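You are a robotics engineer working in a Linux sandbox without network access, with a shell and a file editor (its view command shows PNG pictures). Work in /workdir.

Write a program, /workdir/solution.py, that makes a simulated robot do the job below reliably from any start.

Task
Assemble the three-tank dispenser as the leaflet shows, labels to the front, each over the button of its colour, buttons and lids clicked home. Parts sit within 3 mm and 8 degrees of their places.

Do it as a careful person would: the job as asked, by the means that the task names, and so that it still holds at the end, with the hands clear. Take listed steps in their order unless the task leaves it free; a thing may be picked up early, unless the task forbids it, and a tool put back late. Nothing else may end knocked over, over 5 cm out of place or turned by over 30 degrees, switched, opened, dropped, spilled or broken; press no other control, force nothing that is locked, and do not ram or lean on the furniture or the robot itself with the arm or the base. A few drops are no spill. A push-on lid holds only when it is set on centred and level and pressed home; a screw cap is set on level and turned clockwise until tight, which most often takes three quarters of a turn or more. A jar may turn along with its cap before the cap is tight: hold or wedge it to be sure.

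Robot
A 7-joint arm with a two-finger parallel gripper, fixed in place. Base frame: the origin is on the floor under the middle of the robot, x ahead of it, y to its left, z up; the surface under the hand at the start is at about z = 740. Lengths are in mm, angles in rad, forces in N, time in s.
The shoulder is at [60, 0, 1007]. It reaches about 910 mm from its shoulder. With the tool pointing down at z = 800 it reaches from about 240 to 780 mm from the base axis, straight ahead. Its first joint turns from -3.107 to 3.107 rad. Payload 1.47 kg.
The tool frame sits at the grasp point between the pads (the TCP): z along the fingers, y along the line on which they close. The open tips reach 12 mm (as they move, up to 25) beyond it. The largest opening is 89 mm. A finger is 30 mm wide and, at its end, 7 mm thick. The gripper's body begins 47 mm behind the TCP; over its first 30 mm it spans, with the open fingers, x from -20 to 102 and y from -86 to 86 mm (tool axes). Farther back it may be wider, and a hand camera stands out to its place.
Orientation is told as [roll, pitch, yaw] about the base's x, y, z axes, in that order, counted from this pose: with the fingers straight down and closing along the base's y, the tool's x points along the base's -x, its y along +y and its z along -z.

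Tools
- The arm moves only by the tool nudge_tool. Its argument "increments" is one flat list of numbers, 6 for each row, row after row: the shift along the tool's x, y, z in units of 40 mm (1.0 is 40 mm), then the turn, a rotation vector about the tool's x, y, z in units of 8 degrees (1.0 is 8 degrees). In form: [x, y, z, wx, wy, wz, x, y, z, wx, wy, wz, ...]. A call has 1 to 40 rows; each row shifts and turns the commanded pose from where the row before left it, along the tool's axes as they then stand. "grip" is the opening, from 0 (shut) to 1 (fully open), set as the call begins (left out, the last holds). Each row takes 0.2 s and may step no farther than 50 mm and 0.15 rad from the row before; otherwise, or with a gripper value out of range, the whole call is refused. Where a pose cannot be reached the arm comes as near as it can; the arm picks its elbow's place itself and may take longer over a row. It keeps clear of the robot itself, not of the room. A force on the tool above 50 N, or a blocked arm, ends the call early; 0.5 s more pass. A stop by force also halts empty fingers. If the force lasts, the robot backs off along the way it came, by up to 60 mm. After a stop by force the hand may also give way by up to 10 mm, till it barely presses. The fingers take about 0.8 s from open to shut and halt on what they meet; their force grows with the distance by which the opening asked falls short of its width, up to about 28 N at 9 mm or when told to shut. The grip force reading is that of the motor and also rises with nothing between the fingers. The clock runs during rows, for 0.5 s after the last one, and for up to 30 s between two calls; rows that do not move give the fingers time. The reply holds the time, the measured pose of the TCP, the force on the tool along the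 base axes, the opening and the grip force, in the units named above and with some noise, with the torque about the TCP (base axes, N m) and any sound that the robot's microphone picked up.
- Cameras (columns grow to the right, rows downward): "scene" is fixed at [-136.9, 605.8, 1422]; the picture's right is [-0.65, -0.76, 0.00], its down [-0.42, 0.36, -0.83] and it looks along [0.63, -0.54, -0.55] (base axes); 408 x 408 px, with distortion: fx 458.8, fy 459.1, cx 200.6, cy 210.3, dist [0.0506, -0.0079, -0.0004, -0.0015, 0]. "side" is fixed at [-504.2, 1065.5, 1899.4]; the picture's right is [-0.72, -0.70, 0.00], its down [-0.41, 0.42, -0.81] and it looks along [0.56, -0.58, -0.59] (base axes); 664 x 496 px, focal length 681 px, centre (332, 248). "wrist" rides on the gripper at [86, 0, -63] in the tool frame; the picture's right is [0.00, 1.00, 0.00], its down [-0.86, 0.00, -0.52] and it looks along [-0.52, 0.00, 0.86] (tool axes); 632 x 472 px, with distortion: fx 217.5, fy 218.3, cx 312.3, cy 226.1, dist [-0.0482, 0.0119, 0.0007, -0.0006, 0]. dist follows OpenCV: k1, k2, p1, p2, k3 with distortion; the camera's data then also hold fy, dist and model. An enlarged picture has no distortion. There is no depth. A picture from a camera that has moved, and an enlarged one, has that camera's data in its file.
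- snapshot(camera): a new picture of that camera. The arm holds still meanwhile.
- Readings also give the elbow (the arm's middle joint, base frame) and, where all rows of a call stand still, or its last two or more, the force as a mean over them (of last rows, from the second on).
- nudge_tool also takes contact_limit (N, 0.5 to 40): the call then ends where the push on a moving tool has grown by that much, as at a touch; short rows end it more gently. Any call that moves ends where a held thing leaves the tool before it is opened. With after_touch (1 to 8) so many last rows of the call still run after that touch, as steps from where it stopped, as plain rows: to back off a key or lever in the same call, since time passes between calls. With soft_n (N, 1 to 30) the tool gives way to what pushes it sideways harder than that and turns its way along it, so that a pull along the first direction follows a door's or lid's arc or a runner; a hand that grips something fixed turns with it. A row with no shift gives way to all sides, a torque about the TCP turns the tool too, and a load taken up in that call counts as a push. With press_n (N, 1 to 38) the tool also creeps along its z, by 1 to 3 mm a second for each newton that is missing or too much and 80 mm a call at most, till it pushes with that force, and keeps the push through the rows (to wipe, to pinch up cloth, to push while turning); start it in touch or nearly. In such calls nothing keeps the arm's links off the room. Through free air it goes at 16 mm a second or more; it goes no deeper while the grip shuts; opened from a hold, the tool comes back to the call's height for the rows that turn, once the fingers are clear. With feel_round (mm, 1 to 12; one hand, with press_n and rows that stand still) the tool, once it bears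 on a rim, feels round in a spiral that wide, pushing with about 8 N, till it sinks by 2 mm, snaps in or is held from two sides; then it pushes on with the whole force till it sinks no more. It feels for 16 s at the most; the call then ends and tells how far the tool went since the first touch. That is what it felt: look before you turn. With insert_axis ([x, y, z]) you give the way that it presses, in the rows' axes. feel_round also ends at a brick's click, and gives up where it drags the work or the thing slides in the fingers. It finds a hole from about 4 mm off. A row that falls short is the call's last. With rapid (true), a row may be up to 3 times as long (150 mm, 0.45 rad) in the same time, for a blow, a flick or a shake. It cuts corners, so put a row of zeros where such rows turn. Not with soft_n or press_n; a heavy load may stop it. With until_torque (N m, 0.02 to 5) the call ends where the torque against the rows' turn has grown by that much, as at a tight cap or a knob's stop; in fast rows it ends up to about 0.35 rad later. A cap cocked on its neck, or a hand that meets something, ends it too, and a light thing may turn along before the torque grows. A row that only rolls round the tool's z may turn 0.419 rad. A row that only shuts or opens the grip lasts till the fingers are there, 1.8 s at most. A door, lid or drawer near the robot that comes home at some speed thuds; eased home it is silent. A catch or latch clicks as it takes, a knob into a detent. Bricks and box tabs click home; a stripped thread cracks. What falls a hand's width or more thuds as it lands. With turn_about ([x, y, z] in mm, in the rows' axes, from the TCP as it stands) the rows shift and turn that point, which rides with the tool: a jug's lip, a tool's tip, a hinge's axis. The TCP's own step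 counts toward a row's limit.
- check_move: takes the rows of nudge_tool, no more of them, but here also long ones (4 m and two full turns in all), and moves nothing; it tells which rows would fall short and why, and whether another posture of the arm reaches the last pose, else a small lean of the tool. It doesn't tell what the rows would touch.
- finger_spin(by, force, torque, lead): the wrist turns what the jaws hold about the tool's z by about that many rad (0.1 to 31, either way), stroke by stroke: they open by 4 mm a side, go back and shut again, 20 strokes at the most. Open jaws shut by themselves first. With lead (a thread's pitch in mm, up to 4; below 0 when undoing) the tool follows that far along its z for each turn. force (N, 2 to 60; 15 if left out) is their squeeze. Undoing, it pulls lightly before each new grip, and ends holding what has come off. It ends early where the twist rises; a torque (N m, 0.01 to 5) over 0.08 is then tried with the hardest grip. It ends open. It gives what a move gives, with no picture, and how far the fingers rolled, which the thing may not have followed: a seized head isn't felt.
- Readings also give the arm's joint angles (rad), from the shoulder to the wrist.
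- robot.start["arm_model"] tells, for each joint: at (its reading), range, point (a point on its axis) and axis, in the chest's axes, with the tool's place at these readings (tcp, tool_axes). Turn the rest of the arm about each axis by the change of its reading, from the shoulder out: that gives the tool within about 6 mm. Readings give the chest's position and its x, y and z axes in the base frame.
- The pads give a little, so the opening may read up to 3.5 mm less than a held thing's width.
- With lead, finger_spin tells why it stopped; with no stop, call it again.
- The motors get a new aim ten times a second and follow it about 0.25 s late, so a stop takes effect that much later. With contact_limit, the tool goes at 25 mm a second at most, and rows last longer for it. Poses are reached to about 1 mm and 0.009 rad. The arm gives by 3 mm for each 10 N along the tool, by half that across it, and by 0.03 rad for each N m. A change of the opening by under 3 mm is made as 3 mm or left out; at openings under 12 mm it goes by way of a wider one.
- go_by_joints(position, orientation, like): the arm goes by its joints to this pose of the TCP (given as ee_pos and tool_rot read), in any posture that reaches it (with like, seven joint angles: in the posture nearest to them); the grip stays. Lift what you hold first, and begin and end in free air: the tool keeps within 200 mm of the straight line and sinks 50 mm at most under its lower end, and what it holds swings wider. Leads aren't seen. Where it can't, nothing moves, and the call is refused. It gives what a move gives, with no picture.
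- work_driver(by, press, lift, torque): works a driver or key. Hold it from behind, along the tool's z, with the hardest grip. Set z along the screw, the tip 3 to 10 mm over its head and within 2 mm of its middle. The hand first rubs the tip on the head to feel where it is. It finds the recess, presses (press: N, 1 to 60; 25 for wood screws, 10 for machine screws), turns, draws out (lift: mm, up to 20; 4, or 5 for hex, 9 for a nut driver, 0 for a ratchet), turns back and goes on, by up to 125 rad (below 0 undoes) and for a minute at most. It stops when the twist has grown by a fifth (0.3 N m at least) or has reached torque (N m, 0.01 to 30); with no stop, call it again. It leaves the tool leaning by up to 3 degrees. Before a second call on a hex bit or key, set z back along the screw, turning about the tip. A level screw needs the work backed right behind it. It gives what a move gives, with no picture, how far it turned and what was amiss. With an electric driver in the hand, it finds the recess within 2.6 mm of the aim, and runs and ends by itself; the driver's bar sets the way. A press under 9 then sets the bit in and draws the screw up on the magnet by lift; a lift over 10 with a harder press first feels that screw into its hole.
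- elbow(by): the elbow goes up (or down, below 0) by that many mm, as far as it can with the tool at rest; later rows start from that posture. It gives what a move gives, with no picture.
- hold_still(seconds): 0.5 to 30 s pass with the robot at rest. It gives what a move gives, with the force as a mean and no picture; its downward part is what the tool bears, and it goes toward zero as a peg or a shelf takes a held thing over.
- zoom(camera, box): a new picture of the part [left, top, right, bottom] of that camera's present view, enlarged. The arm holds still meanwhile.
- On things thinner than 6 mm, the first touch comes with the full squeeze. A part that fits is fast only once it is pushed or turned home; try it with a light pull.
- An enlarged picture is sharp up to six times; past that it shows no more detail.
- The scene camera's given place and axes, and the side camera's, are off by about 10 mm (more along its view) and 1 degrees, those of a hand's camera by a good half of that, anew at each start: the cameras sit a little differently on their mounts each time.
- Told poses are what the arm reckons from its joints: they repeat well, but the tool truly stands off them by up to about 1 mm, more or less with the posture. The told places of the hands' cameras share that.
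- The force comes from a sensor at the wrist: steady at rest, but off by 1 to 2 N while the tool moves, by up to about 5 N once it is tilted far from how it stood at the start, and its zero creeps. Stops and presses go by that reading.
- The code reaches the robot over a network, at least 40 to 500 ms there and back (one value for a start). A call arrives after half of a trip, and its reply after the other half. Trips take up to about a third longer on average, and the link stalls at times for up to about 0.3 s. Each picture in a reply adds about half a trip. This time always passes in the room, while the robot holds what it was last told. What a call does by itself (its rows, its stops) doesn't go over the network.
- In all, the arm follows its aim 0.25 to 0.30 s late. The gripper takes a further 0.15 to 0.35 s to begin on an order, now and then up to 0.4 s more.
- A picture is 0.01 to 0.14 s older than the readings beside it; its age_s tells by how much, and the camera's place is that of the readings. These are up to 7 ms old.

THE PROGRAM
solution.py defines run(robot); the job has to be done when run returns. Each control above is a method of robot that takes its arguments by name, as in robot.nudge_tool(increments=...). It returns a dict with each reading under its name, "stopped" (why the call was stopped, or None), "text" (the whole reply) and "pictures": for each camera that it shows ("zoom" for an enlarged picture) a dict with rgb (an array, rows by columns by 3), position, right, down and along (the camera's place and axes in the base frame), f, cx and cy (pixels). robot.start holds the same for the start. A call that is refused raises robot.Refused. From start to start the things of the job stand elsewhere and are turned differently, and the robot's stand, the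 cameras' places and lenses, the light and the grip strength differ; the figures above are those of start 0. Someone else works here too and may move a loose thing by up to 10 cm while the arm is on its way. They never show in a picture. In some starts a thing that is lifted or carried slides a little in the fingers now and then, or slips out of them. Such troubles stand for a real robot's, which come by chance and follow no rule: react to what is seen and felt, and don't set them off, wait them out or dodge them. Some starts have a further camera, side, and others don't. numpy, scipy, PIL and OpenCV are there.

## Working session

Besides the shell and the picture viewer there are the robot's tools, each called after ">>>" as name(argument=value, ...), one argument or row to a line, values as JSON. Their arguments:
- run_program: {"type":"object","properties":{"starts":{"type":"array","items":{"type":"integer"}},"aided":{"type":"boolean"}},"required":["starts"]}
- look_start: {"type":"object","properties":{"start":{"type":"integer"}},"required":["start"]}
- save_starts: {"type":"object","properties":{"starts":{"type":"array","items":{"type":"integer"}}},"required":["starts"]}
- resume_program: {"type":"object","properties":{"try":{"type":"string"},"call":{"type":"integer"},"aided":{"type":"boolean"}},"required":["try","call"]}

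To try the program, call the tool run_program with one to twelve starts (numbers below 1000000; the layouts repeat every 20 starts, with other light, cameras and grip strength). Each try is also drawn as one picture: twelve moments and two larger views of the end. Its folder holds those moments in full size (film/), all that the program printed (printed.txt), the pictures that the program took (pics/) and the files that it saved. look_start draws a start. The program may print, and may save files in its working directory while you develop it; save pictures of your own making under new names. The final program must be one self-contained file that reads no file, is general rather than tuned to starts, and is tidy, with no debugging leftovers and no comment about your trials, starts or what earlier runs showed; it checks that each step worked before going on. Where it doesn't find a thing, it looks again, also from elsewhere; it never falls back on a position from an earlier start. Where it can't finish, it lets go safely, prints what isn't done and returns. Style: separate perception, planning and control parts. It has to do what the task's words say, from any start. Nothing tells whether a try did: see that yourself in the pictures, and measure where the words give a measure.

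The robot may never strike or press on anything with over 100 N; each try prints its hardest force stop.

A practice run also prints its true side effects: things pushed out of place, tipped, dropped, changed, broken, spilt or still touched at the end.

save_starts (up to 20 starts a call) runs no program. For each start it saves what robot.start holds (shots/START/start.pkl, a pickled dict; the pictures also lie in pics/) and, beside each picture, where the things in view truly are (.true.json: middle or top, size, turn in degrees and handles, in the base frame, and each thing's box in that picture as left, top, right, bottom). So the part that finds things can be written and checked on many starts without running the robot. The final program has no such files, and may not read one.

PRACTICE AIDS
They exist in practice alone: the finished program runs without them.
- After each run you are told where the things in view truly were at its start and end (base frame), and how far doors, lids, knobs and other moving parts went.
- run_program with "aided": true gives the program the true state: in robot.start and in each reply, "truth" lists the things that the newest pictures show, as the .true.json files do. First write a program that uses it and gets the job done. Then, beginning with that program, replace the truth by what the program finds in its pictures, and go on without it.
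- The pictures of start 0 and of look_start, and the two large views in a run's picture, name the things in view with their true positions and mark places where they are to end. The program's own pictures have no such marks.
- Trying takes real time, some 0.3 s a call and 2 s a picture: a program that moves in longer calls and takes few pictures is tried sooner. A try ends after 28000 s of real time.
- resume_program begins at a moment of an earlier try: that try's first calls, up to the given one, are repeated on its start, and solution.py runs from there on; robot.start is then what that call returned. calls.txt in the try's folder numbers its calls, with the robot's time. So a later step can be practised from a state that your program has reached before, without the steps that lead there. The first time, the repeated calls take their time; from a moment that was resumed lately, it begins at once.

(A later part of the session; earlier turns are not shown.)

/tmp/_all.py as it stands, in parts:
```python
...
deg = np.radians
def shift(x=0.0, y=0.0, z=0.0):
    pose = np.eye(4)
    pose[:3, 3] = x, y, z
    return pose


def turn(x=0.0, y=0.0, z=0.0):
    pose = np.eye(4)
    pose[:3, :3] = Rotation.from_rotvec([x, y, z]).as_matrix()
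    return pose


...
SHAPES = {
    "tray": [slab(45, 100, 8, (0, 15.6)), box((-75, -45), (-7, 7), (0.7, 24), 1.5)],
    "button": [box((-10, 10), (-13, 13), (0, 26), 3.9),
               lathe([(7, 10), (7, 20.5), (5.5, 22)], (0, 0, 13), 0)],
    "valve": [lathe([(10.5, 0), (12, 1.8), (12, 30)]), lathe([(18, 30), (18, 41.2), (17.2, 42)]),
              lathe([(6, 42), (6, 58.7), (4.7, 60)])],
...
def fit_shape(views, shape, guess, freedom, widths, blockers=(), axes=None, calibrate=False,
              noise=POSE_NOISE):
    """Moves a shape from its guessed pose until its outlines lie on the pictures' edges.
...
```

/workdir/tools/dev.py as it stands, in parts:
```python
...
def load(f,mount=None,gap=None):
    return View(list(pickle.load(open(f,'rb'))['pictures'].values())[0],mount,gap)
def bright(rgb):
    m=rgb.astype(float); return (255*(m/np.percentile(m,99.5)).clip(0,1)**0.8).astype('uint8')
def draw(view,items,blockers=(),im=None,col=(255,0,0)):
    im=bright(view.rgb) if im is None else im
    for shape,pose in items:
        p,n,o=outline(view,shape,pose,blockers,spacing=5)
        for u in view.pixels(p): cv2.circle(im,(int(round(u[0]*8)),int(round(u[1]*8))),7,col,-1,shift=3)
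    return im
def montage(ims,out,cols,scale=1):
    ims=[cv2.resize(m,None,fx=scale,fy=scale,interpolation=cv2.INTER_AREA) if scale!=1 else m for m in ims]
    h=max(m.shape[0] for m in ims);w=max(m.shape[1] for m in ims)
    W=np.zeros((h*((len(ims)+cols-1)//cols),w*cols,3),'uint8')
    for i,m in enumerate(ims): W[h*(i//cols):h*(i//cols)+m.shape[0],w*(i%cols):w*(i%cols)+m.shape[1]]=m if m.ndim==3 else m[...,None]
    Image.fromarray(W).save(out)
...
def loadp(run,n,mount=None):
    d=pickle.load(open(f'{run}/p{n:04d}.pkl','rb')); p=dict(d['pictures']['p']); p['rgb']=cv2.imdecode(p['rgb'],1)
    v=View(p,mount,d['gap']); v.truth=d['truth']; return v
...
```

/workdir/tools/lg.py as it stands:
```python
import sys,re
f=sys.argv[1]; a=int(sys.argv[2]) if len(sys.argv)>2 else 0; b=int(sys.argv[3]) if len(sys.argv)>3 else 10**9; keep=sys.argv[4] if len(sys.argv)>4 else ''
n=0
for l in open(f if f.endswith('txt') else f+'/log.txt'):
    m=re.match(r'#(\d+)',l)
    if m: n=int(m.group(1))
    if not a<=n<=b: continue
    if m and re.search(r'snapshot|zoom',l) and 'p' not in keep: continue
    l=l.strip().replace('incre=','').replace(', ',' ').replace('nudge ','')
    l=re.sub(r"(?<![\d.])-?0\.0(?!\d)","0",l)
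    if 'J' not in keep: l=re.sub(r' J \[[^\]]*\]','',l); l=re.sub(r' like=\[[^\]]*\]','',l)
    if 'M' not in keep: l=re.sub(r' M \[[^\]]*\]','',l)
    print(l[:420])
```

```bash
cd /workdir && grep -v '^#' runs/014_start0/log.txt | cut -c1-220
```

```text
SURVEY [('tray', [405.0, 253.0], np.float64(0.79)), ('tank', [626.0, 260.0], np.float64(0.79)), ('tank', [510.0, 134.0], np.float64(0.77)), ('tank', [543.0, 375.0], np.float64(0.75)), ('lid', [439.0, -431.0], np.float64(
CAL [ 1.6   5.34  4.98  0.27  0.23 -0.34] [550.94 -55.68 740.34] -0.14295516924716878
===== tray 1
PICK lid [ 386.5  -176.96  740.34] cost 0.0 gap 31.5 [ -0.  -0. 134.]
  seen (np.float64(0.83), 1.0, 0.52, 0.01) [ 0.56  0.18  0.    0.   -0.   -0.01]
  gripped 0.68 206 [-0.28  0.25  0.54 -0.11 -0.11  0.27]
ASIDE lid [ 534.78 -374.36  740.34]
  hold 0.81 208 [ 1.18 -0.17  2.11 -0.03 -5.11 -0.14] [0.17 0.11 0.25 0.28 0.61 0.26]
PICK valve [444.88 -61.36 740.34] cost 0.0 gap 26 [ -0.   0. 150.]
  seen (np.float64(0.92), 1.0, 0.15, 0.01) [0.27 0.23 0.   0.   0.   0.  ]
  gripped 0.84 87 [-0.1   0.02  0.06  0.    0.11  0.54]
ASIDE valve [670.65 -59.73 740.34]
  hold 0.84 87 [-0.48 -0.13  1.01 -0.12  0.03 -0.  ] [0.47 0.17 0.55 0.22 0.42 0.23]
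PICK tray [405.43 253.2  740.34] cost 0.0 gap 28 [-0. -0.  0.]
  seen (np.float64(0.84), 1.0, 0.52, 0.01) [ 2.04 -1.02 -0.   -0.    0.   -0.5 ]
TROUBLE the hand met something on its way
===== tray 1
SURVEY [('tray', [407.0, 254.0], np.float64(0.82)), ('tank', [509.0, 134.0], np.float64(0.82)), ('tank', [626.0, 260.0], np.float64(0.81)), ('tank', [543.0, 375.0], np.float64(0.74)), ('lid', [439.0, -431.0], np.float64(
PICK tray [406.65 253.78 740.34] cost 0.0 gap 28 [-0. -0.  0.]
  seen (np.float64(0.73), 1.0, 0.48, 0.01) [ 0.59 -0.07  0.    0.    0.   -0.01]
  gripped 0.5 115 [ 0.2  -0.45 -0.74 -0.11  0.23  0.93]
  hold 0.69 116 [-0.86 -0.83  1.68  0.37  0.85 -0.52] [0.21 0.32 0.26 0.11 0.23 0.14]
  seat 0.93 31 [-0.12 -0.21  0.37 -0.    0.    0.  ]
  felt: short -0.1 side [-0.12  1.45 -0.94]
  pushed: short -1.1 force 8.0 clicks 0 side [-1.12  1.65 -0.74]
  placed 0.79 175 [ 0.58  1.05  0.57  0.13  0.54 -0.14]
===== button 0
PICK button [ 382.2  -329.13  740.34] cost 0.0 gap 40 [ 0.  0. 21.]
  seen (np.float64(0.99), 1.0, -0.18, 0.34) [ 0.79  0.16  0.   -0.   -0.    0.52]
  gripped 0.88 72 [ 0.53  0.36  0.41  0.   -0.11 -0.48]
  hold 1.0 55 [ 0.44 -0.05  0.56 -0.02 -0.92  0.01] [0.4  0.3  0.36 0.28 0.73 0.22]
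  seat 0.93 159 [ 0.73  0.15  0.17 -0.    0.   -0.01]
  felt: short 1.7 side [ 1.72 -0.07  0.14]
  pushed: short 0.2 force 18.6 clicks 1 side [ 0.22 -0.27  0.04]
  placed 0.99 103 [-0.93  0.06  0.14 -0.32 -0.28  0.04]
===== button 1
PICK button [ 438.11 -315.13  740.34] cost 0.0 gap 40 [-0. -0.  3.]
  seen (np.float64(0.99), 1.0, -0.07, 0.29) [ 0.4   0.56  0.    0.   -0.    0.46]
  gripped 0.89 71 [ 0.57 -0.15  0.31 -0.11 -0.11  0.06]
  hold 1.0 54 [ 0.4   0.09  0.41  0.02 -1.06 -0.  ] [0.4  0.3  0.37 0.28 0.73 0.22]
  seat 0.92 154 [ 1.24  0.11  0.37 -0.    0.    0.01]
  felt: short 9.0 side [ 8.97  0.48 -0.3 ]
  pushed: short -0.1 force 19.8 clicks 1 side [-0.13 -0.02 -0.2 ]
  placed 1.0 102 [-0.77  0.16 -0.26 -0.01  0.25 -0.06]
===== button 2
PICK button [ 417.14 -247.25  740.34] cost 0.21 gap 40 [ -0.  -0. -13.]
  seen (np.float64(0.99), 1.0, 0.06, 0.31) [ 0.21  0.34  0.   -0.   -0.   -0.03]
  gripped 0.92 71 [ 0.54 -0.2  -0.1  -0.   -0.    0.26]
  hold 1.0 56 [ 0.23  0.1   0.73 -0.   -1.    0.01] [0.4  0.29 0.36 0.28 0.71 0.22]
  seat 0.9 162 [ 1.31  0.05  0.34 -0.    0.    0.03]
  felt: short 2.0 side [2.01 0.   0.14]
  pushed: short -0.3 force 26.1 clicks 1 side [-0.29  0.3  -0.26]
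  placed 0.99 101 [-1.65  0.04  1.12 -0.14 -0.73 -0.12]
===== valve 0
PICK valve [671.44 -60.82 740.34] cost 0.0 gap 26 [ -0.   0. 105.]
  seen (np.float64(0.9), 1.0, 0.12, 0.01) [ 1.11  0.88  0.   -0.    0.   -0.  ]
  gripped 0.89 86 [ 0.09 -0.03  0.26 -0.    0.   -0.15]
  hold 0.83 70 [-0.6   0.01  1.05 -0.05  0.2  -0.  ] [0.55 0.19 0.65 0.23 0.48 0.23]
  seat 0.77 456 [-0.18  0.52  0.02  0.    0.    0.04]
  felt: short 0.6 side [-0.32  0.09 -0.63]
  pushed: short 0.6 force 7.8 clicks 0 side [-0.32  0.09 -0.63]
  placed 0.93 173 [-0.47 -1.02  0.99 -0.02 -0.09  0.1 ]
===== valve 1
PICK valve [ 565.89 -282.45  740.34] cost 0.0 gap 26 [ -0.   0. 120.]
  seen (np.float64(0.9), 1.0, 0.12, 0.01) [ 1.17  0.13  0.   -0.    0.   -0.  ]
  gripped 0.84 85 [ 0.58  0.02 -0.44 -0.    0.11 -0.43]
  hold 0.82 69 [-0.78 -0.08  1.17 -0.06  0.25 -0.  ] [0.56 0.19 0.62 0.23 0.48 0.23]
  seat 0.77 470 [ 0.13  0.11 -0.03 -0.    0.   -0.05]
  felt: short 0.6 side [-0.36 -0.09 -0.61]
  pushed: short 0.5 force 8.2 clicks 0 side [-0.46 -0.09 -0.51]
  placed 0.93 172 [-1.15 -0.49  1.07 -0.09 -0.15  0.07]
===== valve 2
PICK valve [ 359.76 -106.05  740.34] cost 0.1 gap 26 [  0.   0. 150.]
  seen (np.float64(0.87), 1.0, 0.11, 0.01) [ 0.81  0.58  0.    0.    0.   -0.  ]
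  gripped 0.79 87 [ 0.07  0.12  0.06  0.11 -0.17 -0.09]
  hold 0.82 70 [-0.69 -0.07  1.08 -0.07  0.29 -0.  ] [0.56 0.19 0.66 0.23 0.48 0.23]
  seat 0.76 426 [ 0.22  0.3   0.09 -0.    0.   -0.05]
  felt: short 1.0 side [-0.22 -0.28 -0.99]
  pushed: short 0.9 force 8.5 clicks 0 side [-0.42 -0.18 -0.89]
  placed 0.93 172 [-0.8  -0.48  1.23 -0.04 -0.19  0.06]
===== ring 0
PICK ring [651.89  97.5  740.34] cost 0.0 gap 46 [   0.   -0. -120.]
  seen (np.float64(0.95), 1.0, -0.66, 0.02) [ 0.7  -1.09  0.    0.   -0.    0.  ]
TROUBLE the fingers missed the ring
===== ring 0
SURVEY [('tank', [509.0, 134.0], np.float64(0.81)), ('tank', [626.0, 260.0], np.float64(0.81)), ('tank', [543.0, 375.0], np.float64(0.75)), ('lid', [439.0, -431.0], np.float64(0.85)), ('lid', [536.0, -376.0], np.float64(
PICK ring [611.34 181.8  740.34] cost 0.11 gap 46 [ -0.   0. 105.]
  seen (np.float64(0.96), 1.0, -0.51, 0.02) [ 0.76  1.4   0.   -0.   -0.   -0.  ]
  gripped 0.89 190 [ 0.71  0.3  -0.9  -0.   -0.11  0.03]
  hold 0.81 143 [ 0.29 -0.25 -0.3  -0.01 -0.5   0.  ] [0.49 0.12 0.6  0.27 0.65 0.23]
  seat 0.81 250 [-0.06  0.88  0.1  -0.    0.   -0.02]
  felt: short 14.8 side [ -0.8    0.34 -14.79]
  pushed: short -2.3 force 8.3 clicks 0 side [ 0.6  -0.06  2.31]
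  placed 0.81 287 [-1.07 -0.28  1.08  0.25  0.02  0.09]
===== ring 1
PICK ring [434.69 105.36 740.34] cost 0.17 gap 46 [-0.  0. -0.]
  seen (np.float64(0.94), 1.0, -0.72, 0.02) [-0.85  0.48  0.   -0.   -0.    0.  ]
TROUBLE the fingers missed the ring
===== ring 1
SURVEY [('tank', [509.0, 134.0], np.float64(0.82)), ('tank', [626.0, 260.0], np.float64(0.8)), ('tank', [543.0, 375.0], np.float64(0.75)), ('lid', [439.0, -431.0], np.float64(0.85)), ('lid', [535.0, -376.0], np.float64(0
PICK ring [434.57 105.66 740.34] cost 0.17 gap 46 [ 0.  0. -0.]
  seen (np.float64(0.94), 1.0, -0.83, 0.02) [-0.6   0.54  0.   -0.   -0.   -0.  ]
TROUBLE the fingers missed the ring
===== ring 1
SURVEY [('tank', [509.0, 134.0], np.float64(0.82)), ('tank', [626.0, 260.0], np.float64(0.81)), ('tank', [543.0, 375.0], np.float64(0.75)), ('lid', [439.0, -431.0], np.float64(0.85)), ('lid', [535.0, -376.0], np.float64(
PICK ring [434.41 105.76 740.34] cost 0.17 gap 46 [-0. -0. -0.]
  seen (np.float64(0.94), 1.0, -0.77, 0.02) [-0.56  0.62  0.   -0.   -0.    0.  ]
TROUBLE the fingers missed the ring
===== ring 2
SURVEY [('tank', [509.0, 134.0], np.float64(0.82)), ('tank', [626.0, 260.0], np.float64(0.79)), ('tank', [543.0, 375.0], np.float64(0.73)), ('lid', [439.0, -431.0], np.float64(0.86)), ('lid', [535.0, -376.0], np.float64(
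PICK ring [434.64 106.13 740.34] cost 0.17 gap 46 [-0.  0. -0.]
  seen (np.float64(0.94), 1.0, -0.83, 0.02) [-0.7   0.42  0.   -0.   -0.   -0.  ]
TROUBLE the fingers missed the ring
===== ring 2
SURVEY [('tank', [509.0, 134.0], np.float64(0.82)), ('tank', [626.0, 260.0], np.float64(0.82)), ('tank', [543.0, 375.0], np.float64(0.74)), ('lid', [439.0, -431.0], np.float64(0.86)), ('lid', [535.0, -376.0], np.float64(
PICK ring [434.7  105.46 740.34] cost 0.17 gap 46 [-0. -0. -0.]
  seen (np.float64(0.94), 1.0, -0.79, 0.02) [-0.39  0.45  0.   -0.   -0.    0.  ]
TROUBLE the fingers missed the ring
===== ring 2
SURVEY [('tank', [509.0, 134.0], np.float64(0.83)), ('tank', [626.0, 260.0], np.float64(0.8)), ('tank', [543.0, 375.0], np.float64(0.72)), ('lid', [439.0, -431.0], np.float64(0.83)), ('lid', [536.0, -376.0], np.float64(0
PICK ring [434.67 105.44 740.34] cost 0.17 gap 46 [-0.  0. -0.]
  seen (np.float64(0.94), 1.0, -0.77, 0.02) [-0.74  0.19  0.   -0.   -0.    0.  ]
TROUBLE the fingers missed the ring
===== tank 0
SURVEY [('tank', [509.0, 134.0], np.float64(0.81)), ('tank', [626.0, 260.0], np.float64(0.79)), ('tank', [543.0, 375.0], np.float64(0.73)), ('lid', [439.0, -431.0], np.float64(0.86)), ('lid', [535.0, -376.0], np.float64(
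PICK tank [625.69 260.08 740.34] cost 0.0 gap 64 [  0.  -0. -20.]
  seen (np.float64(0.95), 1.0, 0.18, 0.01) [-0.09 -0.53 -0.    0.   -0.    0.02]
  gripped 0.78 258 [0.07 0.38 0.26 0.   0.11 0.75]
  hold 0.7 242 [-0.26  0.1   0.62  0.16  0.16 -0.14] [0.14 0.13 0.15 0.19 0.15 0.2 ]
  seat 0.75 302 [-0.3   0.67  0.02  0.   -0.   -0.06]
  felt: short 0.5 side [-0.31  0.25 -0.5 ]
  pushed: short 0.5 force 7.7 clicks 0 side [-0.61  0.05 -0.5 ]
  placed 0.72 400 [ 0.03 -0.3   0.26  0.08 -0.   -0.64]
===== lid 0
PICK lid [ 535.25 -375.69  740.34] cost 0.0 gap 31.5 [-0.  0. 90.]
  seen (np.float64(0.81), 1.0, 0.44, 0.0) [ 1.23  0.58  0.   -0.   -0.    0.09]
  gripped 0.6 205 [-0.22  0.37 -0.06  0.06  0.   -0.11]
  hold 0.83 173 [ 1.48 -0.22  2.36 -0.02 -5.22 -0.04] [0.2  0.12 0.29 0.28 0.68 0.29]
  seat 0.75 152 [-0.26  0.15  0.34  0.    0.   -0.51]
  felt: short 4.1 side [-0.21  0.01 -4.05]
  pushed: short 1.7 force 22.2 clicks 1 side [-2.81 -1.19 -1.65]
  placed 0.88 219 [-0.8   0.67  0.7  -0.    0.06 -0.04]
```

View /workdir/runs/014_start0/film.png

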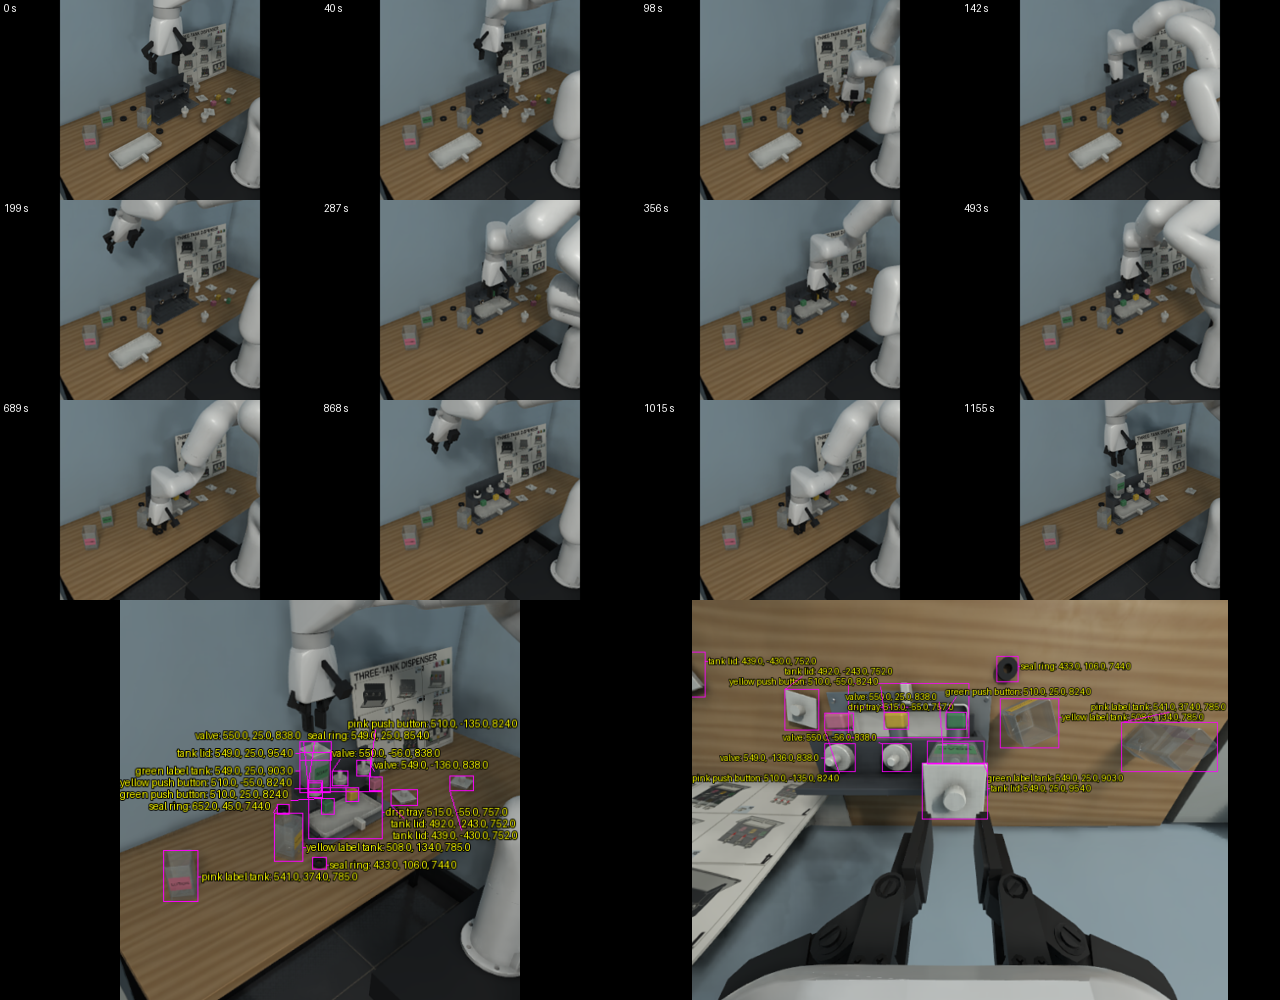

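```bash
cd /workdir && grep -n -B14 -A3 'TROUBLE' runs/014_start0/log.txt | grep -v SURVEY | sed -E 's/ J \[[^]]*\]//; s/ like=\[[^]]*\]//; s/, / /g; s/ M \[[^]]*\]//' | cut -c1-260 | head -75
```

```text
82-#69 nudge incre=[-0.2 -0.1 119.0 -0.1 -0.0 0.0 15] conta=6.0 -> 142.0 [670.6 -59.8 819.6] [-0.2 -0.3 69.4] F [0.1 0.1 -0.1] gap 11.5 27.4 
83-#70 nudge incre=[0.0 -0.0 18.0 0.0 0.0 0.0 10] conta=3.0 -> 144.7 [670.7 -59.9 808.1] [0.1 -0.2 69.4] F [0.1 0.2 0.4] gap 11.5 28.0 stopped in row 9: the force on the tool changed by as much as was aske
84-#71 nudge incre=[0.0 0.0 0.0 0.0 0.0 0.0 1] grip=0.24 -> 146.1 [670.7 -59.9 808.0] [0.1 -0.2 69.4] F [0.11 0.15 -0.02] gap 20.8 0.0 
85-#72 nudge incre=[-0.3 0.2 -87.4 0.0 0.0 0.0 4] -> 147.8 [670.1 -59.4 895.1] [0.1 -0.2 69.4] F [0.1 0.1 -0.3] gap 20.8 0.1 
86-PICK tray [405.43 253.2  740.34] cost 0.0 gap 28 [-0. -0.  0.]
87-#73 nudge incre=[0.0 0.0 0.0 0.0 0.0 0.0 1] grip=0.32 -> 149.2 [670.3 -59.4 895.4] [0.1 -0.2 69.4] F [0.12 0.2 -0.3] gap 27.5 0.2 
88-#74 go_by posit=[540.98 156.53 990.34] orien=[-0.01 0.0 -2.54] -> 152.7 [541.1 156.9 990.3] [-0.7 0.1 -145.5] F [0.1 0.1 0.0] gap 27.5 0.2 
89-#75 go_by posit=[343.43 252.9 895.11] orien=[-0.0 -0.0 0.0] -> 156.1 [343.3 252.5 895.3] [0.2 0.1 0.3] F [0.1 -0.1 -0.2] gap 27.5 0.1 
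90-#76 snapshot 
91-#77 nudge incre=[0.0 0.0 81.8 0.0 0.0 0.0 11] conta=6.0 -> 160.6 [343.5 252.5 813.3] [0.2 0.1 0.2] F [0.1 0.1 0.2] gap 27.5 0.0 
92-#78 zoom [152 152 465 386]
93-  seen (np.float64(0.84) 1.0 0.52 0.01) [ 2.04 -1.02 -0.   -0.    0.   -0.5 ]
94-#79 nudge incre=[-2.0 -0.5 -0.0 0.0 0.0 0.5 1] -> 162.2 [346.0 252.3 813.6] [0.2 0.1 -0.3] F [0.2 -0.1 0.1] gap 27.5 0.0 
95-#80 nudge incre=[0.0 0.0 45.0 -0.0 -0.0 0.0 6] conta=6.0 -> 164.8 [346.0 252.6 781.6] [0.1 0.1 -0.3] F [0.3 0.2 0.4] gap 27.5 0.1 stopped in row 6: the force on the tool changed by as much as was aske
96:TROUBLE the hand met something on its way
97-#81 nudge incre=[0.0 0.0 0.0 0.0 0.0 0.0 2] -> 166.1 [345.8 252.4 781.6] [0.2 0.1 -0.3] F [0.03 0.2 -0.05] gap 27.5 0.1 
98-#82 nudge incre=[0.0 0.0 0.0 0.0 0.0 0.0 1] grip=0.31 -> 167.1 [345.8 252.4 781.6] [0.2 0.1 -0.3] F [0.05 0.19 -0.08] gap 27.5 0.0 
99-#83 snapshot 
--
393-  placed 0.93 172 [-0.8  -0.48  1.23 -0.04 -0.19  0.06]
394-===== ring 0
395-PICK ring [651.89  97.5  740.34] cost 0.0 gap 46 [   0.   -0. -120.]
396-#314 nudge incre=[-0.1 0.1 -20.0 0.0 0.0 0.0 1] -> 551.1 [549.7 -134.4 939.9] [0.2 -0.4 -0.3] F [0.7 0.1 0.0] gap 20.8 0.1 
397-#315 nudge incre=[0.0 0.0 0.0 0.0 0.0 0.0 1] grip=0.52 -> 552.7 [549.7 -134.6 940.1] [0.2 -0.4 -0.4] F [0.55 0.15 0.02] gap 45.5 0.0 
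398-#316 go_by posit=[573.18 84.53 1080.34] orien=[0.0 -0.0 -2.1] -> 558.3 [573.1 84.6 1080.0] [0.2 0.1 -119.9] F [0.6 0.2 0.0] gap 45.5 0.0 
399-#317 go_by posit=[651.89 97.5 893.53] orien=[0.0 -0.0 -2.1] -> 559.8 [651.3 97.3 893.1] [-0.1 -0.1 -120.1] F [0.2 0.1 0.0] gap 45.5 0.0 
400-#318 snapshot 
401-#319 nudge incre=[0.0 -0.0 82.6 0.0 0.0 0.0 11] conta=6.0 -> 564.4 [651.7 97.4 811.3] [0.0 0.0 -120.0] F [0.5 0.1 -0.2] gap 45.5 0.1 
402-#320 zoom [252 184 366 269]
403-  seen (np.float64(0.95) 1.0 -0.66 0.02) [ 0.7  -1.09  0.    0.   -0.    0.  ]
404-#321 nudge incre=[-0.7 -1.1 0.0 -0.0 -0.0 -0.0 1] -> 565.9 [650.3 97.5 811.3] [0.1 0.0 -120.0] F [0.7 0.2 -0.2] gap 45.5 0.0 
405-#322 nudge incre=[0.0 -0.0 45.0 0.0 0.0 0.0 6] conta=6.0 -> 568.6 [650.7 97.0 766.0] [0.0 0.0 -120.1] F [0.7 0.2 -0.2] gap 45.5 0.1 
406-#323 nudge incre=[0.0 0.0 0.0 0.0 0.0 0.0 1] grip=0.0 -> 570.8 [650.7 97.1 766.3] [0.0 0.0 -120.1] F [0.6 0.08 -0.11] gap 0.0 20.3 
407:TROUBLE the fingers missed the ring
408-#324 nudge incre=[0.0 0.0 0.0 0.0 0.0 0.0 2] -> 572.0 [650.7 97.1 766.3] [0.0 0.0 -120.1] F [0.58 0.07 -0.12] gap 0.0 20.3 
409-#325 nudge incre=[0.0 0.0 0.0 0.0 0.0 0.0 1] grip=0.46 -> 573.7 [650.7 97.1 766.3] [0.0 0.0 -120.1] F [0.6 0.06 -0.14] gap 40.8 0.1 
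410-#326 snapshot 
--
475-#382 zoom [251 188 369 276]
476-  placed 0.81 287 [-1.07 -0.28  1.08  0.25  0.02  0.09]
477-===== ring 1
478-PICK ring [434.69 105.36 740.34] cost 0.17 gap 46 [-0.  0. -0.]
479-#383 nudge incre=[0.2 -0.0 -20.0 0.0 0.0 0.0 1] -> 671.8 [548.6 24.2 939.3] [-0.1 0.5 -0.2] F [0.1 0.1 -0.2] gap 41.2 0.0 
480-#384 nudge incre=[0.0 0.0 0.0 0.0 0.0 0.0 1] grip=0.52 -> 673.3 [548.5 24.6 939.3] [-0.1 0.6 -0.1] F [0.19 0.37 -0.23] gap 46.5 0.1 
481-#385 go_by posit=[434.69 105.36 893.53] orien=[-0.0 0.0 -0.0] -> 675.4 [434.8 105.4 893.4] [0.0 -0.3 -0.1] F [0.3 0.2 -0.2] gap 46.5 0.1 
482-#386 snapshot 
483-#387 nudge incre=[-0.0 0.0 82.6 0.0 0.0 0.0 11] conta=6.0 -> 680.0 [435.0 104.7 810.8] [-0.1 -0.1 -0.1] F [0.5 0.5 0.0] gap 46.5 0.1 
484-#388 zoom [253 184 368 270]
485-  seen (np.float64(0.94) 1.0 -0.72 0.02) [-0.85  0.48  0.   -0.   -0.    0.  ]
486-#389 nudge incre=[0.9 0.5 0.0 0.0 -0.0 -0.0 1] -> 681.6 [434.1 105.7 811.1] [0.0 -0.1 -0.1] F [0.5 0.4 -0.2] gap 46.5 0.1 
487-#390 nudge incre=[0.0 0.0 45.0 0.0 0.0 0.0 6] conta=6.0 -> 684.2 [433.7 106.0 766.0] [-0.1 -0.1 -0.1] F [0.8 0.2 -0.3] gap 46.5 0.0 
488-#391 nudge incre=[0.0 0.0 0.0 0.0 0.0 0.0 1] grip=0.0 -> 686.2 [433.2 106.3 766.4] [0.0 -0.1 -0.1] F [0.47 0.29 0.19] gap 27.5 28.2 
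489:TROUBLE the fingers missed the ring
490-#392 nudge incre=[0.0 0.0 0.0 0.0 0.0 0.0 2] -> 687.5 [433.2 106.3 766.4] [0.0 -0.1 -0.1] F [0.56 0.32 0.51] gap 27.5 27.8 
491-#393 nudge incre=[0.0 0.0 0.0 0.0 0.0 0.0 1] grip=0.46 -> 688.9 [433.2 106.3 766.4] [0.0 -0.1 -0.1] F [0.61 0.34 -0.09] gap 40.8 0.2 
492-#394 snapshot 
--
517-#418 go_by posit=[608.19 164.16 1096.17] orien=[0.0 0.54 3.14] -> 720.5 [607.9 163.9 1095.4] [0.1 31.0 -179.9] F [0.0 0.2 -0.4] gap 88.5 0.1 
518-#419 zoom [6 57 322 293]
519-#420 zoom [310 57 626 293]
521-PICK ring [434.57 105.66 740.34] cost 0.17 gap 46 [ 0.  0. -0.]
522-#421 nudge incre=[0.0 0.0 0.0 0.0 0.0 0.0 1] grip=0.52 -> 735.8 [607.9 163.4 1095.7] [0.0 31.0 -179.9] F [0.31 0.16 -0.42] gap 45.5 0.1 
523-#422 go_by posit=[434.57 105.66 893.53] orien=[0.0 0.0 -0.0] -> 740.4 [434.6 104.5 893.8] [-0.1 0.3 -0.2] F [0.2 0.1 -0.1] gap 45.5 0.0 
524-#423 snapshot 
525-#424 nudge incre=[-0.0 -0.0 82.6 0.0 0.0 0.0 11] conta=6.0 -> 745.8 [434.4 106.3 811.1] [-0.1 0.3 -0.3] F [0.3 0.2 -0.4] gap 45.5 0.0 
526-#425 zoom [251 185 365 270]
527-  seen (np.float64(0.94) 1.0 -0.83 0.02) [-0.6   0.54  0.   -0.   -0.   -0.  ]
528-#426 nudge incre=[0.6 0.5 0.0 0.0 -0.0 0.0 1] -> 747.4 [433.6 106.8 811.0] [-0.1 0.3 -0.3] F [0.3 0.3 -0.4] gap 45.5 0.0 
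529-#427 nudge incre=[0.0 0.0 45.0 0.0 0.0 0.0 6] conta=6.0 -> 750.8 [434.4 106.2 766.3] [0.2 0.0 -0.2] F [0.3 0.2 -0.2] gap 45.5 0.2 
530-#428 nudge incre=[0.0 0.0 0.0 0.0 0.0 0.0 1] grip=0.0 -> 752.3 [434.4 106.3 766.5] [0.2 0.0 -0.2] F [0.2 0.23 0.09] gap 27.5 27.9 
531:TROUBLE the fingers missed the ring
532-#429 nudge incre=[0.0 0.0 0.0 0.0 0.0 0.0 2] -> 753.5 [434.4 106.3 766.5] [0.2 0.0 -0.2] F [0.24 0.29 0.28] gap 27.5 27.5 
533-#430 nudge incre=[0.0 0.0 0.0 0.0 0.0 0.0 1] grip=0.46 -> 754.9 [434.4 106.3 766.5] [0.2 0.0 -0.2] F [0.35 0.28 -0.17] gap 40.8 0.0 
534-#431 snapshot 
--
```

```bash
cd /workdir && python3 tools/lg.py runs/014_start0 358 382 p | grep -v SURVEY | cut -c1-200; echo; python3 tools/lg.py runs/014_start0 632 661 p | cut -c1-200
```

```text
#358 [-0.8 1.4 0 0 0 0 1] -> 629.4 [610.1 181.6 811.2] [-0.1 0.1 104.8] F [0.4 0.4 -0.1] gap 45.5 0
#359 [0 0 45.0 0 0 0 6] conta=6.0 -> 632.0 [609.2 182.2 766.3] [0 0.1 104.8] F [0.4 0.3 0] gap 45.5 0.2
#360 [0 0 0 0 0 0 1] grip=0 -> 634.2 [609.2 182.3 766.8] [0 0.1 104.8] F [0.26 0.37 0.47] gap 28.5 27.7
#361 zoom [243 223 370 318]
gripped 0.89 190 [ 0.71  0.3  -0.9  -0.   -0.11  0.03]
#362 [0 0 -130.0 0 0 0 6] -> 636.8 [609.6 182.0 896.9] [0 0.1 104.8] F [0.3 0.3 -0.2] gap 28.5 28.1
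#363 go_by posit=[500.48 24.15 946.8] orien=[0 0 0] -> 642.7 [500.7 24.2 946.3] [0 0.1 -0.4] F [0.5 0.2 -0.3] gap 28.5 27.8
#364 [-50.1 0 29.9 0 0 0 8] conta=6.0 -> 645.9 [550.9 24.1 916.5] [0 0.1 -0.4] F [0.2 0.3 -0.5] gap 28.5 27.7
#365 [0 0 10.0 0 0 0 2] conta=6.0 -> 647.1 [550.8 23.8 907.6] [0 0.1 -0.4] F [0.4 0.1 -0.1] gap 28.5 27.4
#366 [0 0 0 0 0 0 2] -> 648.3 [550.8 23.9 907.6] [0 0.1 -0.4] F [0.36 0.24 -0.12] gap 28.5 27.8
#367 zoom [224 196 393 322]
hold 0.81 143 [ 0.29 -0.25 -0.3  -0.01 -0.5   0.  ] [0.49 0.12 0.6  0.27 0.65 0.23]
seat 0.81 250 [-0.06  0.88  0.1  -0.    0.   -0.02]
#368 [0.1 1.1 6.6 0 0.5 0 1] -> 649.9 [550.5 25.5 899.7] [-0.1 0.6 -0.1] F [0 0.5 -0.4] gap 28.5 28.1
#369 [-0.3 0 26.5 0 0 0 11] conta=5.0 -> 652.0 [551.2 24.8 892.0] [-0.1 0.5 -0.2] F [0.3 0 -0.3] gap 31.5 28.4 stopped in row 6: the force on the tool changed by as much as was aske
felt: short 14.8 side [ -0.8    0.34 -14.79]
#370 [0 0 0 0 0 0 2] -> 653.2 [551.1 24.9 892.1] [-0.1 0.5 -0.2] F [0.22 0.09 -0.31] gap 32.0 27.7
#371 [0 0 3.0 0 0 0 3] -> 654.7 [550.1 25.5 888.9] [-0.1 0.5 -0.2] F [0.46 0.02 -0.12] gap 31.5 28.1
#372 [0 0 3.0 0 0 0 3] -> 656.2 [550.5 25.5 885.8] [-0.1 0.5 -0.2] F [0.43 0.23 -0.41] gap 31.5 28.2
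#373 [0 0 3.0 0 0 0 3] -> 657.6 [550.7 25.4 883.7] [-0.1 0.5 -0.2] F [0.37 -0.28 1.97] gap 31.5 27.9
#374 [0 -0.1 3.0 0 0 0 3] -> 659.0 [550.8 25.4 883.6] [-0.2 0.6 -0.1] F [-2.35 -1.24 8.68] gap 31.5 27.7
#375 [0.5 -0.3 3.0 0 0 0 3] -> 660.5 [550.8 25.4 883.4] [-0.2 0.5 -0.1] F [-2.6 -0.63 12.09] gap 31.5 28.3
#376 [0.6 -0.2 3.0 0 0 0 3] -> 661.9 [550.8 25.4 882.9] [-0.2 0.3 -0.1] F [-2.12 -0.77 17.03] gap 31.5 28.0
#377 [0.5 -0.2 3.0 0 0 0 3] -> 663.4 [549.8 25.2 874.9] [-0.1 0.3 -0.1] F [0.06 0.11 8.15] gap 31.2 28.1
pushed: short -2.3 force 8.3 clicks 0 side [ 0.6  -0.06  2.31]
#378 [0.1 0 -2.1 0 0 0 3] -> 664.8 [549.5 24.9 875.0] [-0.1 0.3 -0.1] F [1.0 0.7 4.33] gap 31.2 28.2
#379 [-0.2 0.1 -1.1 0 0 0 3] -> 666.3 [549.4 24.9 875.0] [-0.1 0.4 -0.1] F [0.98 0.51 2.71] gap 31.2 28.4
#380 [0 0 0 0 0 0 1] grip=0.46 -> 667.7 [548.7 24.2 873.9] [-0.1 0.4 -0.1] F [0.49 0.33 0.73] gap 41.2 0
#381 [0.4 -0.1 -45.0 0 0 0 2] -> 668.9 [548.4 24.6 919.9] [-0.1 0.5 -0.1] F [0.3 0.3 -0.1] gap 41.2 0.1
#382 zoom [251 188 369 276]
placed 0.81 287 [-1.07 -0.28  1.08  0.25  0.02  0.09]
===== ring 1
PICK ring [434.69 105.36 740.34] cost 0.17 gap 46 [-0.  0. -0.]

#632 [-0.1 0 -20.0 0 0 0 1] -> 1104.9 [550.7 24.4 1010.1] [-0.2 -0.4 -0.9] F [0.6 0.8 -1.2] gap 58.8 0.1
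#633 [0 0 0 0 0 0 1] grip=0.35 -> 1106.6 [550.6 24.7 1009.9] [-0.2 -0.3 -0.8] F [0.54 0.42 -1.31] gap 32.0 0.1
#634 go_by posit=[535.25 -375.69 894.89] orien=[0 0 1.57] -> 1111.9 [535.7 -375.3 895.2] [-0.1 -0.1 90.1] F [0.6 0.3 -1.2] gap 32.0 0.1
#635 snapshot
#636 [0 0 72.6 0 0 0 10] conta=6.0 -> 1116.1 [535.6 -375.6 822.2] [-0.1 0 90.2] F [0.6 0.3 -1.1] gap 32.0 0.1
#637 zoom [244 170 376 269]
seen (np.float64(0.81) 1.0 0.44 0) [ 1.23  0.58  0.   -0.   -0.    0.09]
#638 [-1.2 0.6 0 0 0 -0.1 1] -> 1117.7 [534.6 -374.8 822.0] [-0.1 0 90.2] F [0.7 0.3 -1.1] gap 32.0 0.1
#639 [0 0 45.0 0 0 0 6] conta=6.0 -> 1120.3 [534.5 -374.6 776.4] [-0.1 0 90.2] F [0.4 0.3 -1.1] gap 32.0 0
#640 [0 0 0 0 0 0 1] grip=0 -> 1122.0 [534.5 -374.7 777.4] [-0.1 0 90.2] F [0.44 0.43 -0.52] gap 17.5 28.7
#641 zoom [231 203 385 319]
gripped 0.6 205 [-0.22  0.37 -0.06  0.06  0.   -0.11]
#642 [0 0 -130.0 0 0 0 6] -> 1124.5 [533.9 -374.4 906.6] [0 -0.1 90.2] F [0.4 0.3 -1.7] gap 17.5 27.9
#643 go_by posit=[491.36 24.13 1038.4] orien=[0 0 0] -> 1129.6 [491.3 24.4 1038.6] [-0.1 0.1 0.1] F [0.7 0.2 -1.3] gap 17.5 27.5
#644 [-60.0 -0.1 28.0 0 0 0 9] conta=6.0 -> 1133.2 [552.1 24.2 1009.9] [-0.1 0.1 -0.1] F [0.3 0.4 -1.5] gap 17.5 27.6
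#645 [0 0 12.0 0 0 0 2] conta=6.0 -> 1134.5 [551.9 23.6 998.1] [-0.1 0.1 -0.1] F [0.6 0.5 -1.5] gap 17.5 27.9
#646 [0 0 0 0 0 0 2] -> 1135.7 [551.8 23.8 998.3] [-0.1 0.1 -0.1] F [0.6 0.44 -1.48] gap 17.5 28.1
#647 zoom [217 185 401 322]
hold 0.83 173 [ 1.48 -0.22  2.36 -0.02 -5.22 -0.04] [0.2  0.12 0.29 0.28 0.68 0.29]
seat 0.75 152 [-0.26  0.15  0.34  0.    0.   -0.51]
#648 [-1.4 0.3 10.1 -0.1 5.3 0.5 1] -> 1137.2 [553.3 24.3 988.7] [-0.1 5.4 -0.6] F [0.7 0.2 -1.3] gap 17.5 27.9
#649 [0.3 0 0.2 0 -0.1 -0.1 1] -> 1138.3 [553.1 24.3 988.6] [-0.1 5.3 -0.5] F [0.6 0.3 -1.2] gap 17.5 27.9
#650 [-1.5 0 16.2 0 0 0 7] conta=5.0 -> 1140.3 [553.0 24.3 980.4] [-0.1 5.4 -0.5] F [0.4 0.5 -1.4] gap 17.5 28.0 stopped in row 6: the force on the tool changed by as much as was aske
felt: short 4.1 side [-0.21  0.01 -4.05]
#651 [0 0 0 0 0 0 2] -> 1141.5 [553.1 24.3 980.5] [-0.1 5.3 -0.5] F [0.44 0.42 -1.48] gap 17.5 28.0
#652 [-0.2 0 3.0 0 0 0 3] -> 1143.0 [553.3 24.7 980.0] [0 5.0 -0.5] F [0.78 0.32 2.21] gap 17.5 27.9
#653 [-0.3 0 3.0 0 0 0 3] -> 1144.4 [554.3 24.9 979.4] [0 4.8 -0.5] F [0.46 0.22 6.45] gap 17.5 27.8
#654 [-0.3 0 3.0 0 0 0 3] -> 1145.9 [554.8 25.2 979.2] [-0.1 4.7 -0.5] F [-0.17 -0.25 12.35] gap 17.5 27.8
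#655 [-0.1 -0.1 3.0 0 0 0 3] -> 1147.3 [555.1 25.7 978.6] [0 4.6 -0.5] F [-0.48 0.04 15.93] gap 17.5 28.1
#656 [-0.1 -0.1 3.0 0 0 0 3] -> 1148.8 [555.6 25.5 978.0] [-0.1 4.3 -0.4] F [-0.95 -0.65 20.76] gap 17.5 27.9  heard:snap
pushed: short 1.7 force 22.2 clicks 1 side [-2.81 -1.19 -1.65]
#657 [-1.4 1.2 -10.3 0.1 -0.9 -0.1 3] -> 1150.2 [555.1 25.8 978.2] [-0.3 4.1 -0.4] F [0.65 -0.27 3.66] gap 17.5 27.9
#658 [0.1 -0.2 -1.3 0 0 0 3] -> 1151.7 [554.9 25.3 978.3] [-0.1 4.1 -0.4] F [1.01 0.51 1.31] gap 17.5 28.2
#659 [0 0 0 0 0 0 1] grip=0.3 -> 1153.3 [554.9 25.4 978.2] [-0.1 4.1 -0.4] F [0.45 0.34 1.57] gap 25.5 0
#660 [3.5 -0.1 -44.9 0 0 0 2] -> 1154.5 [553.7 25.1 1022.0] [-0.1 4.1 -0.4] F [0.7 0.7 -1.3] gap 26.0 0.2
#661 zoom [240 173 378 276]
placed 0.88 219 [-0.8   0.67  0.7  -0.    0.06 -0.04]
```

```bash
cd /workdir && cat > tools/v1.py <<'E'
exec(open('/workdir/tools/dev.py').read())
r='runs/014_start0'; m,H,L=pickle.load(open(r+'/cal.pkl','rb'))
ims=[bright(loadp(r,n,m).rgb) for n in (78,637,641,647,361,367)]
montage(ims,'view/a.png',3,0.8)
E
python3 tools/v1.py
```

```text
(no output)
```

View /workdir/view/a.png

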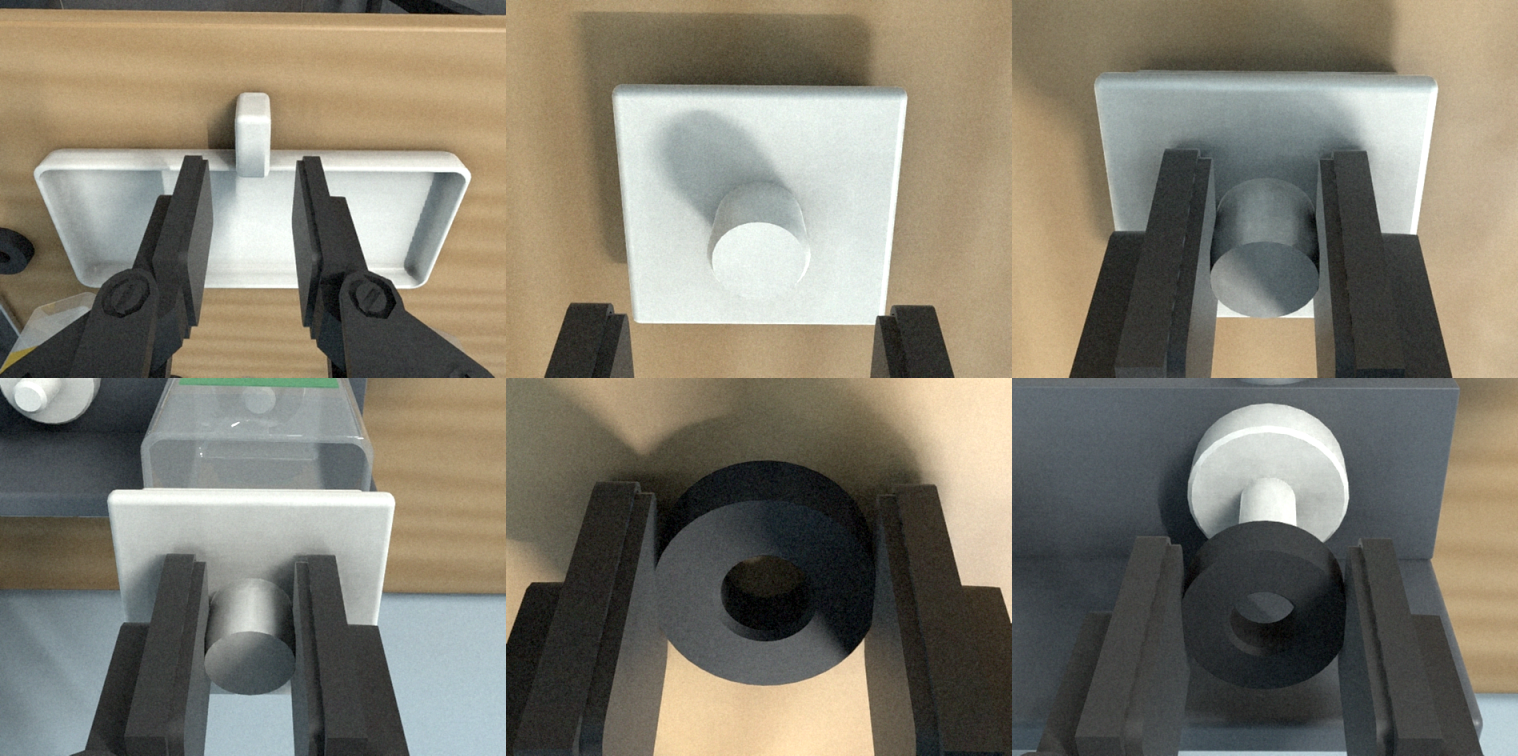

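```bash
cd /workdir && cat > tools/v1.py <<'E'
exec(open('/workdir/tools/dev.py').read())
r='runs/014_start0'; m,H,L=pickle.load(open(r+'/cal.pkl','rb'))
ims=[]
v=loadp(r,637,m); g=shift(535.25,-375.69,740.34)@turn(z=deg(90))
f=fit_shape([v],SHAPES['lid'],g,(4,4,0,0,0,.1),(2,1.5,1,.7,.5,.4),noise=0.0); print(f.match,f.pose[:3,3]); ims.append(draw(v,[(SHAPES['lid'],f.pose)]))
v=loadp(r,641,m)
ims.append(draw(v,[(SHAPES['lid'],f.pose)]))
v=loadp(r,78,m); g=shift(405.43,253.2,740.34)
f=fit_shape([v],SHAPES['tray'],g,(4,4,0,0,0,.1),(2,1.5,1,.7,.5,.4),noise=0.0); print(f.match,f.pose[:3,3]); ims.append(draw(v,[(SHAPES['tray'],f.pose)]))
ims.append(draw(v,[(SHAPES['tray'],shift(405.3,252.5,740.34))]))
montage(ims,'view/a.png',2,1)
E
python3 tools/v1.py
```

```text
0.7598428986776572 [ 534.7  -374.18  740.34]
0.6517315720670481 [407.43 252.53 740.34]
```

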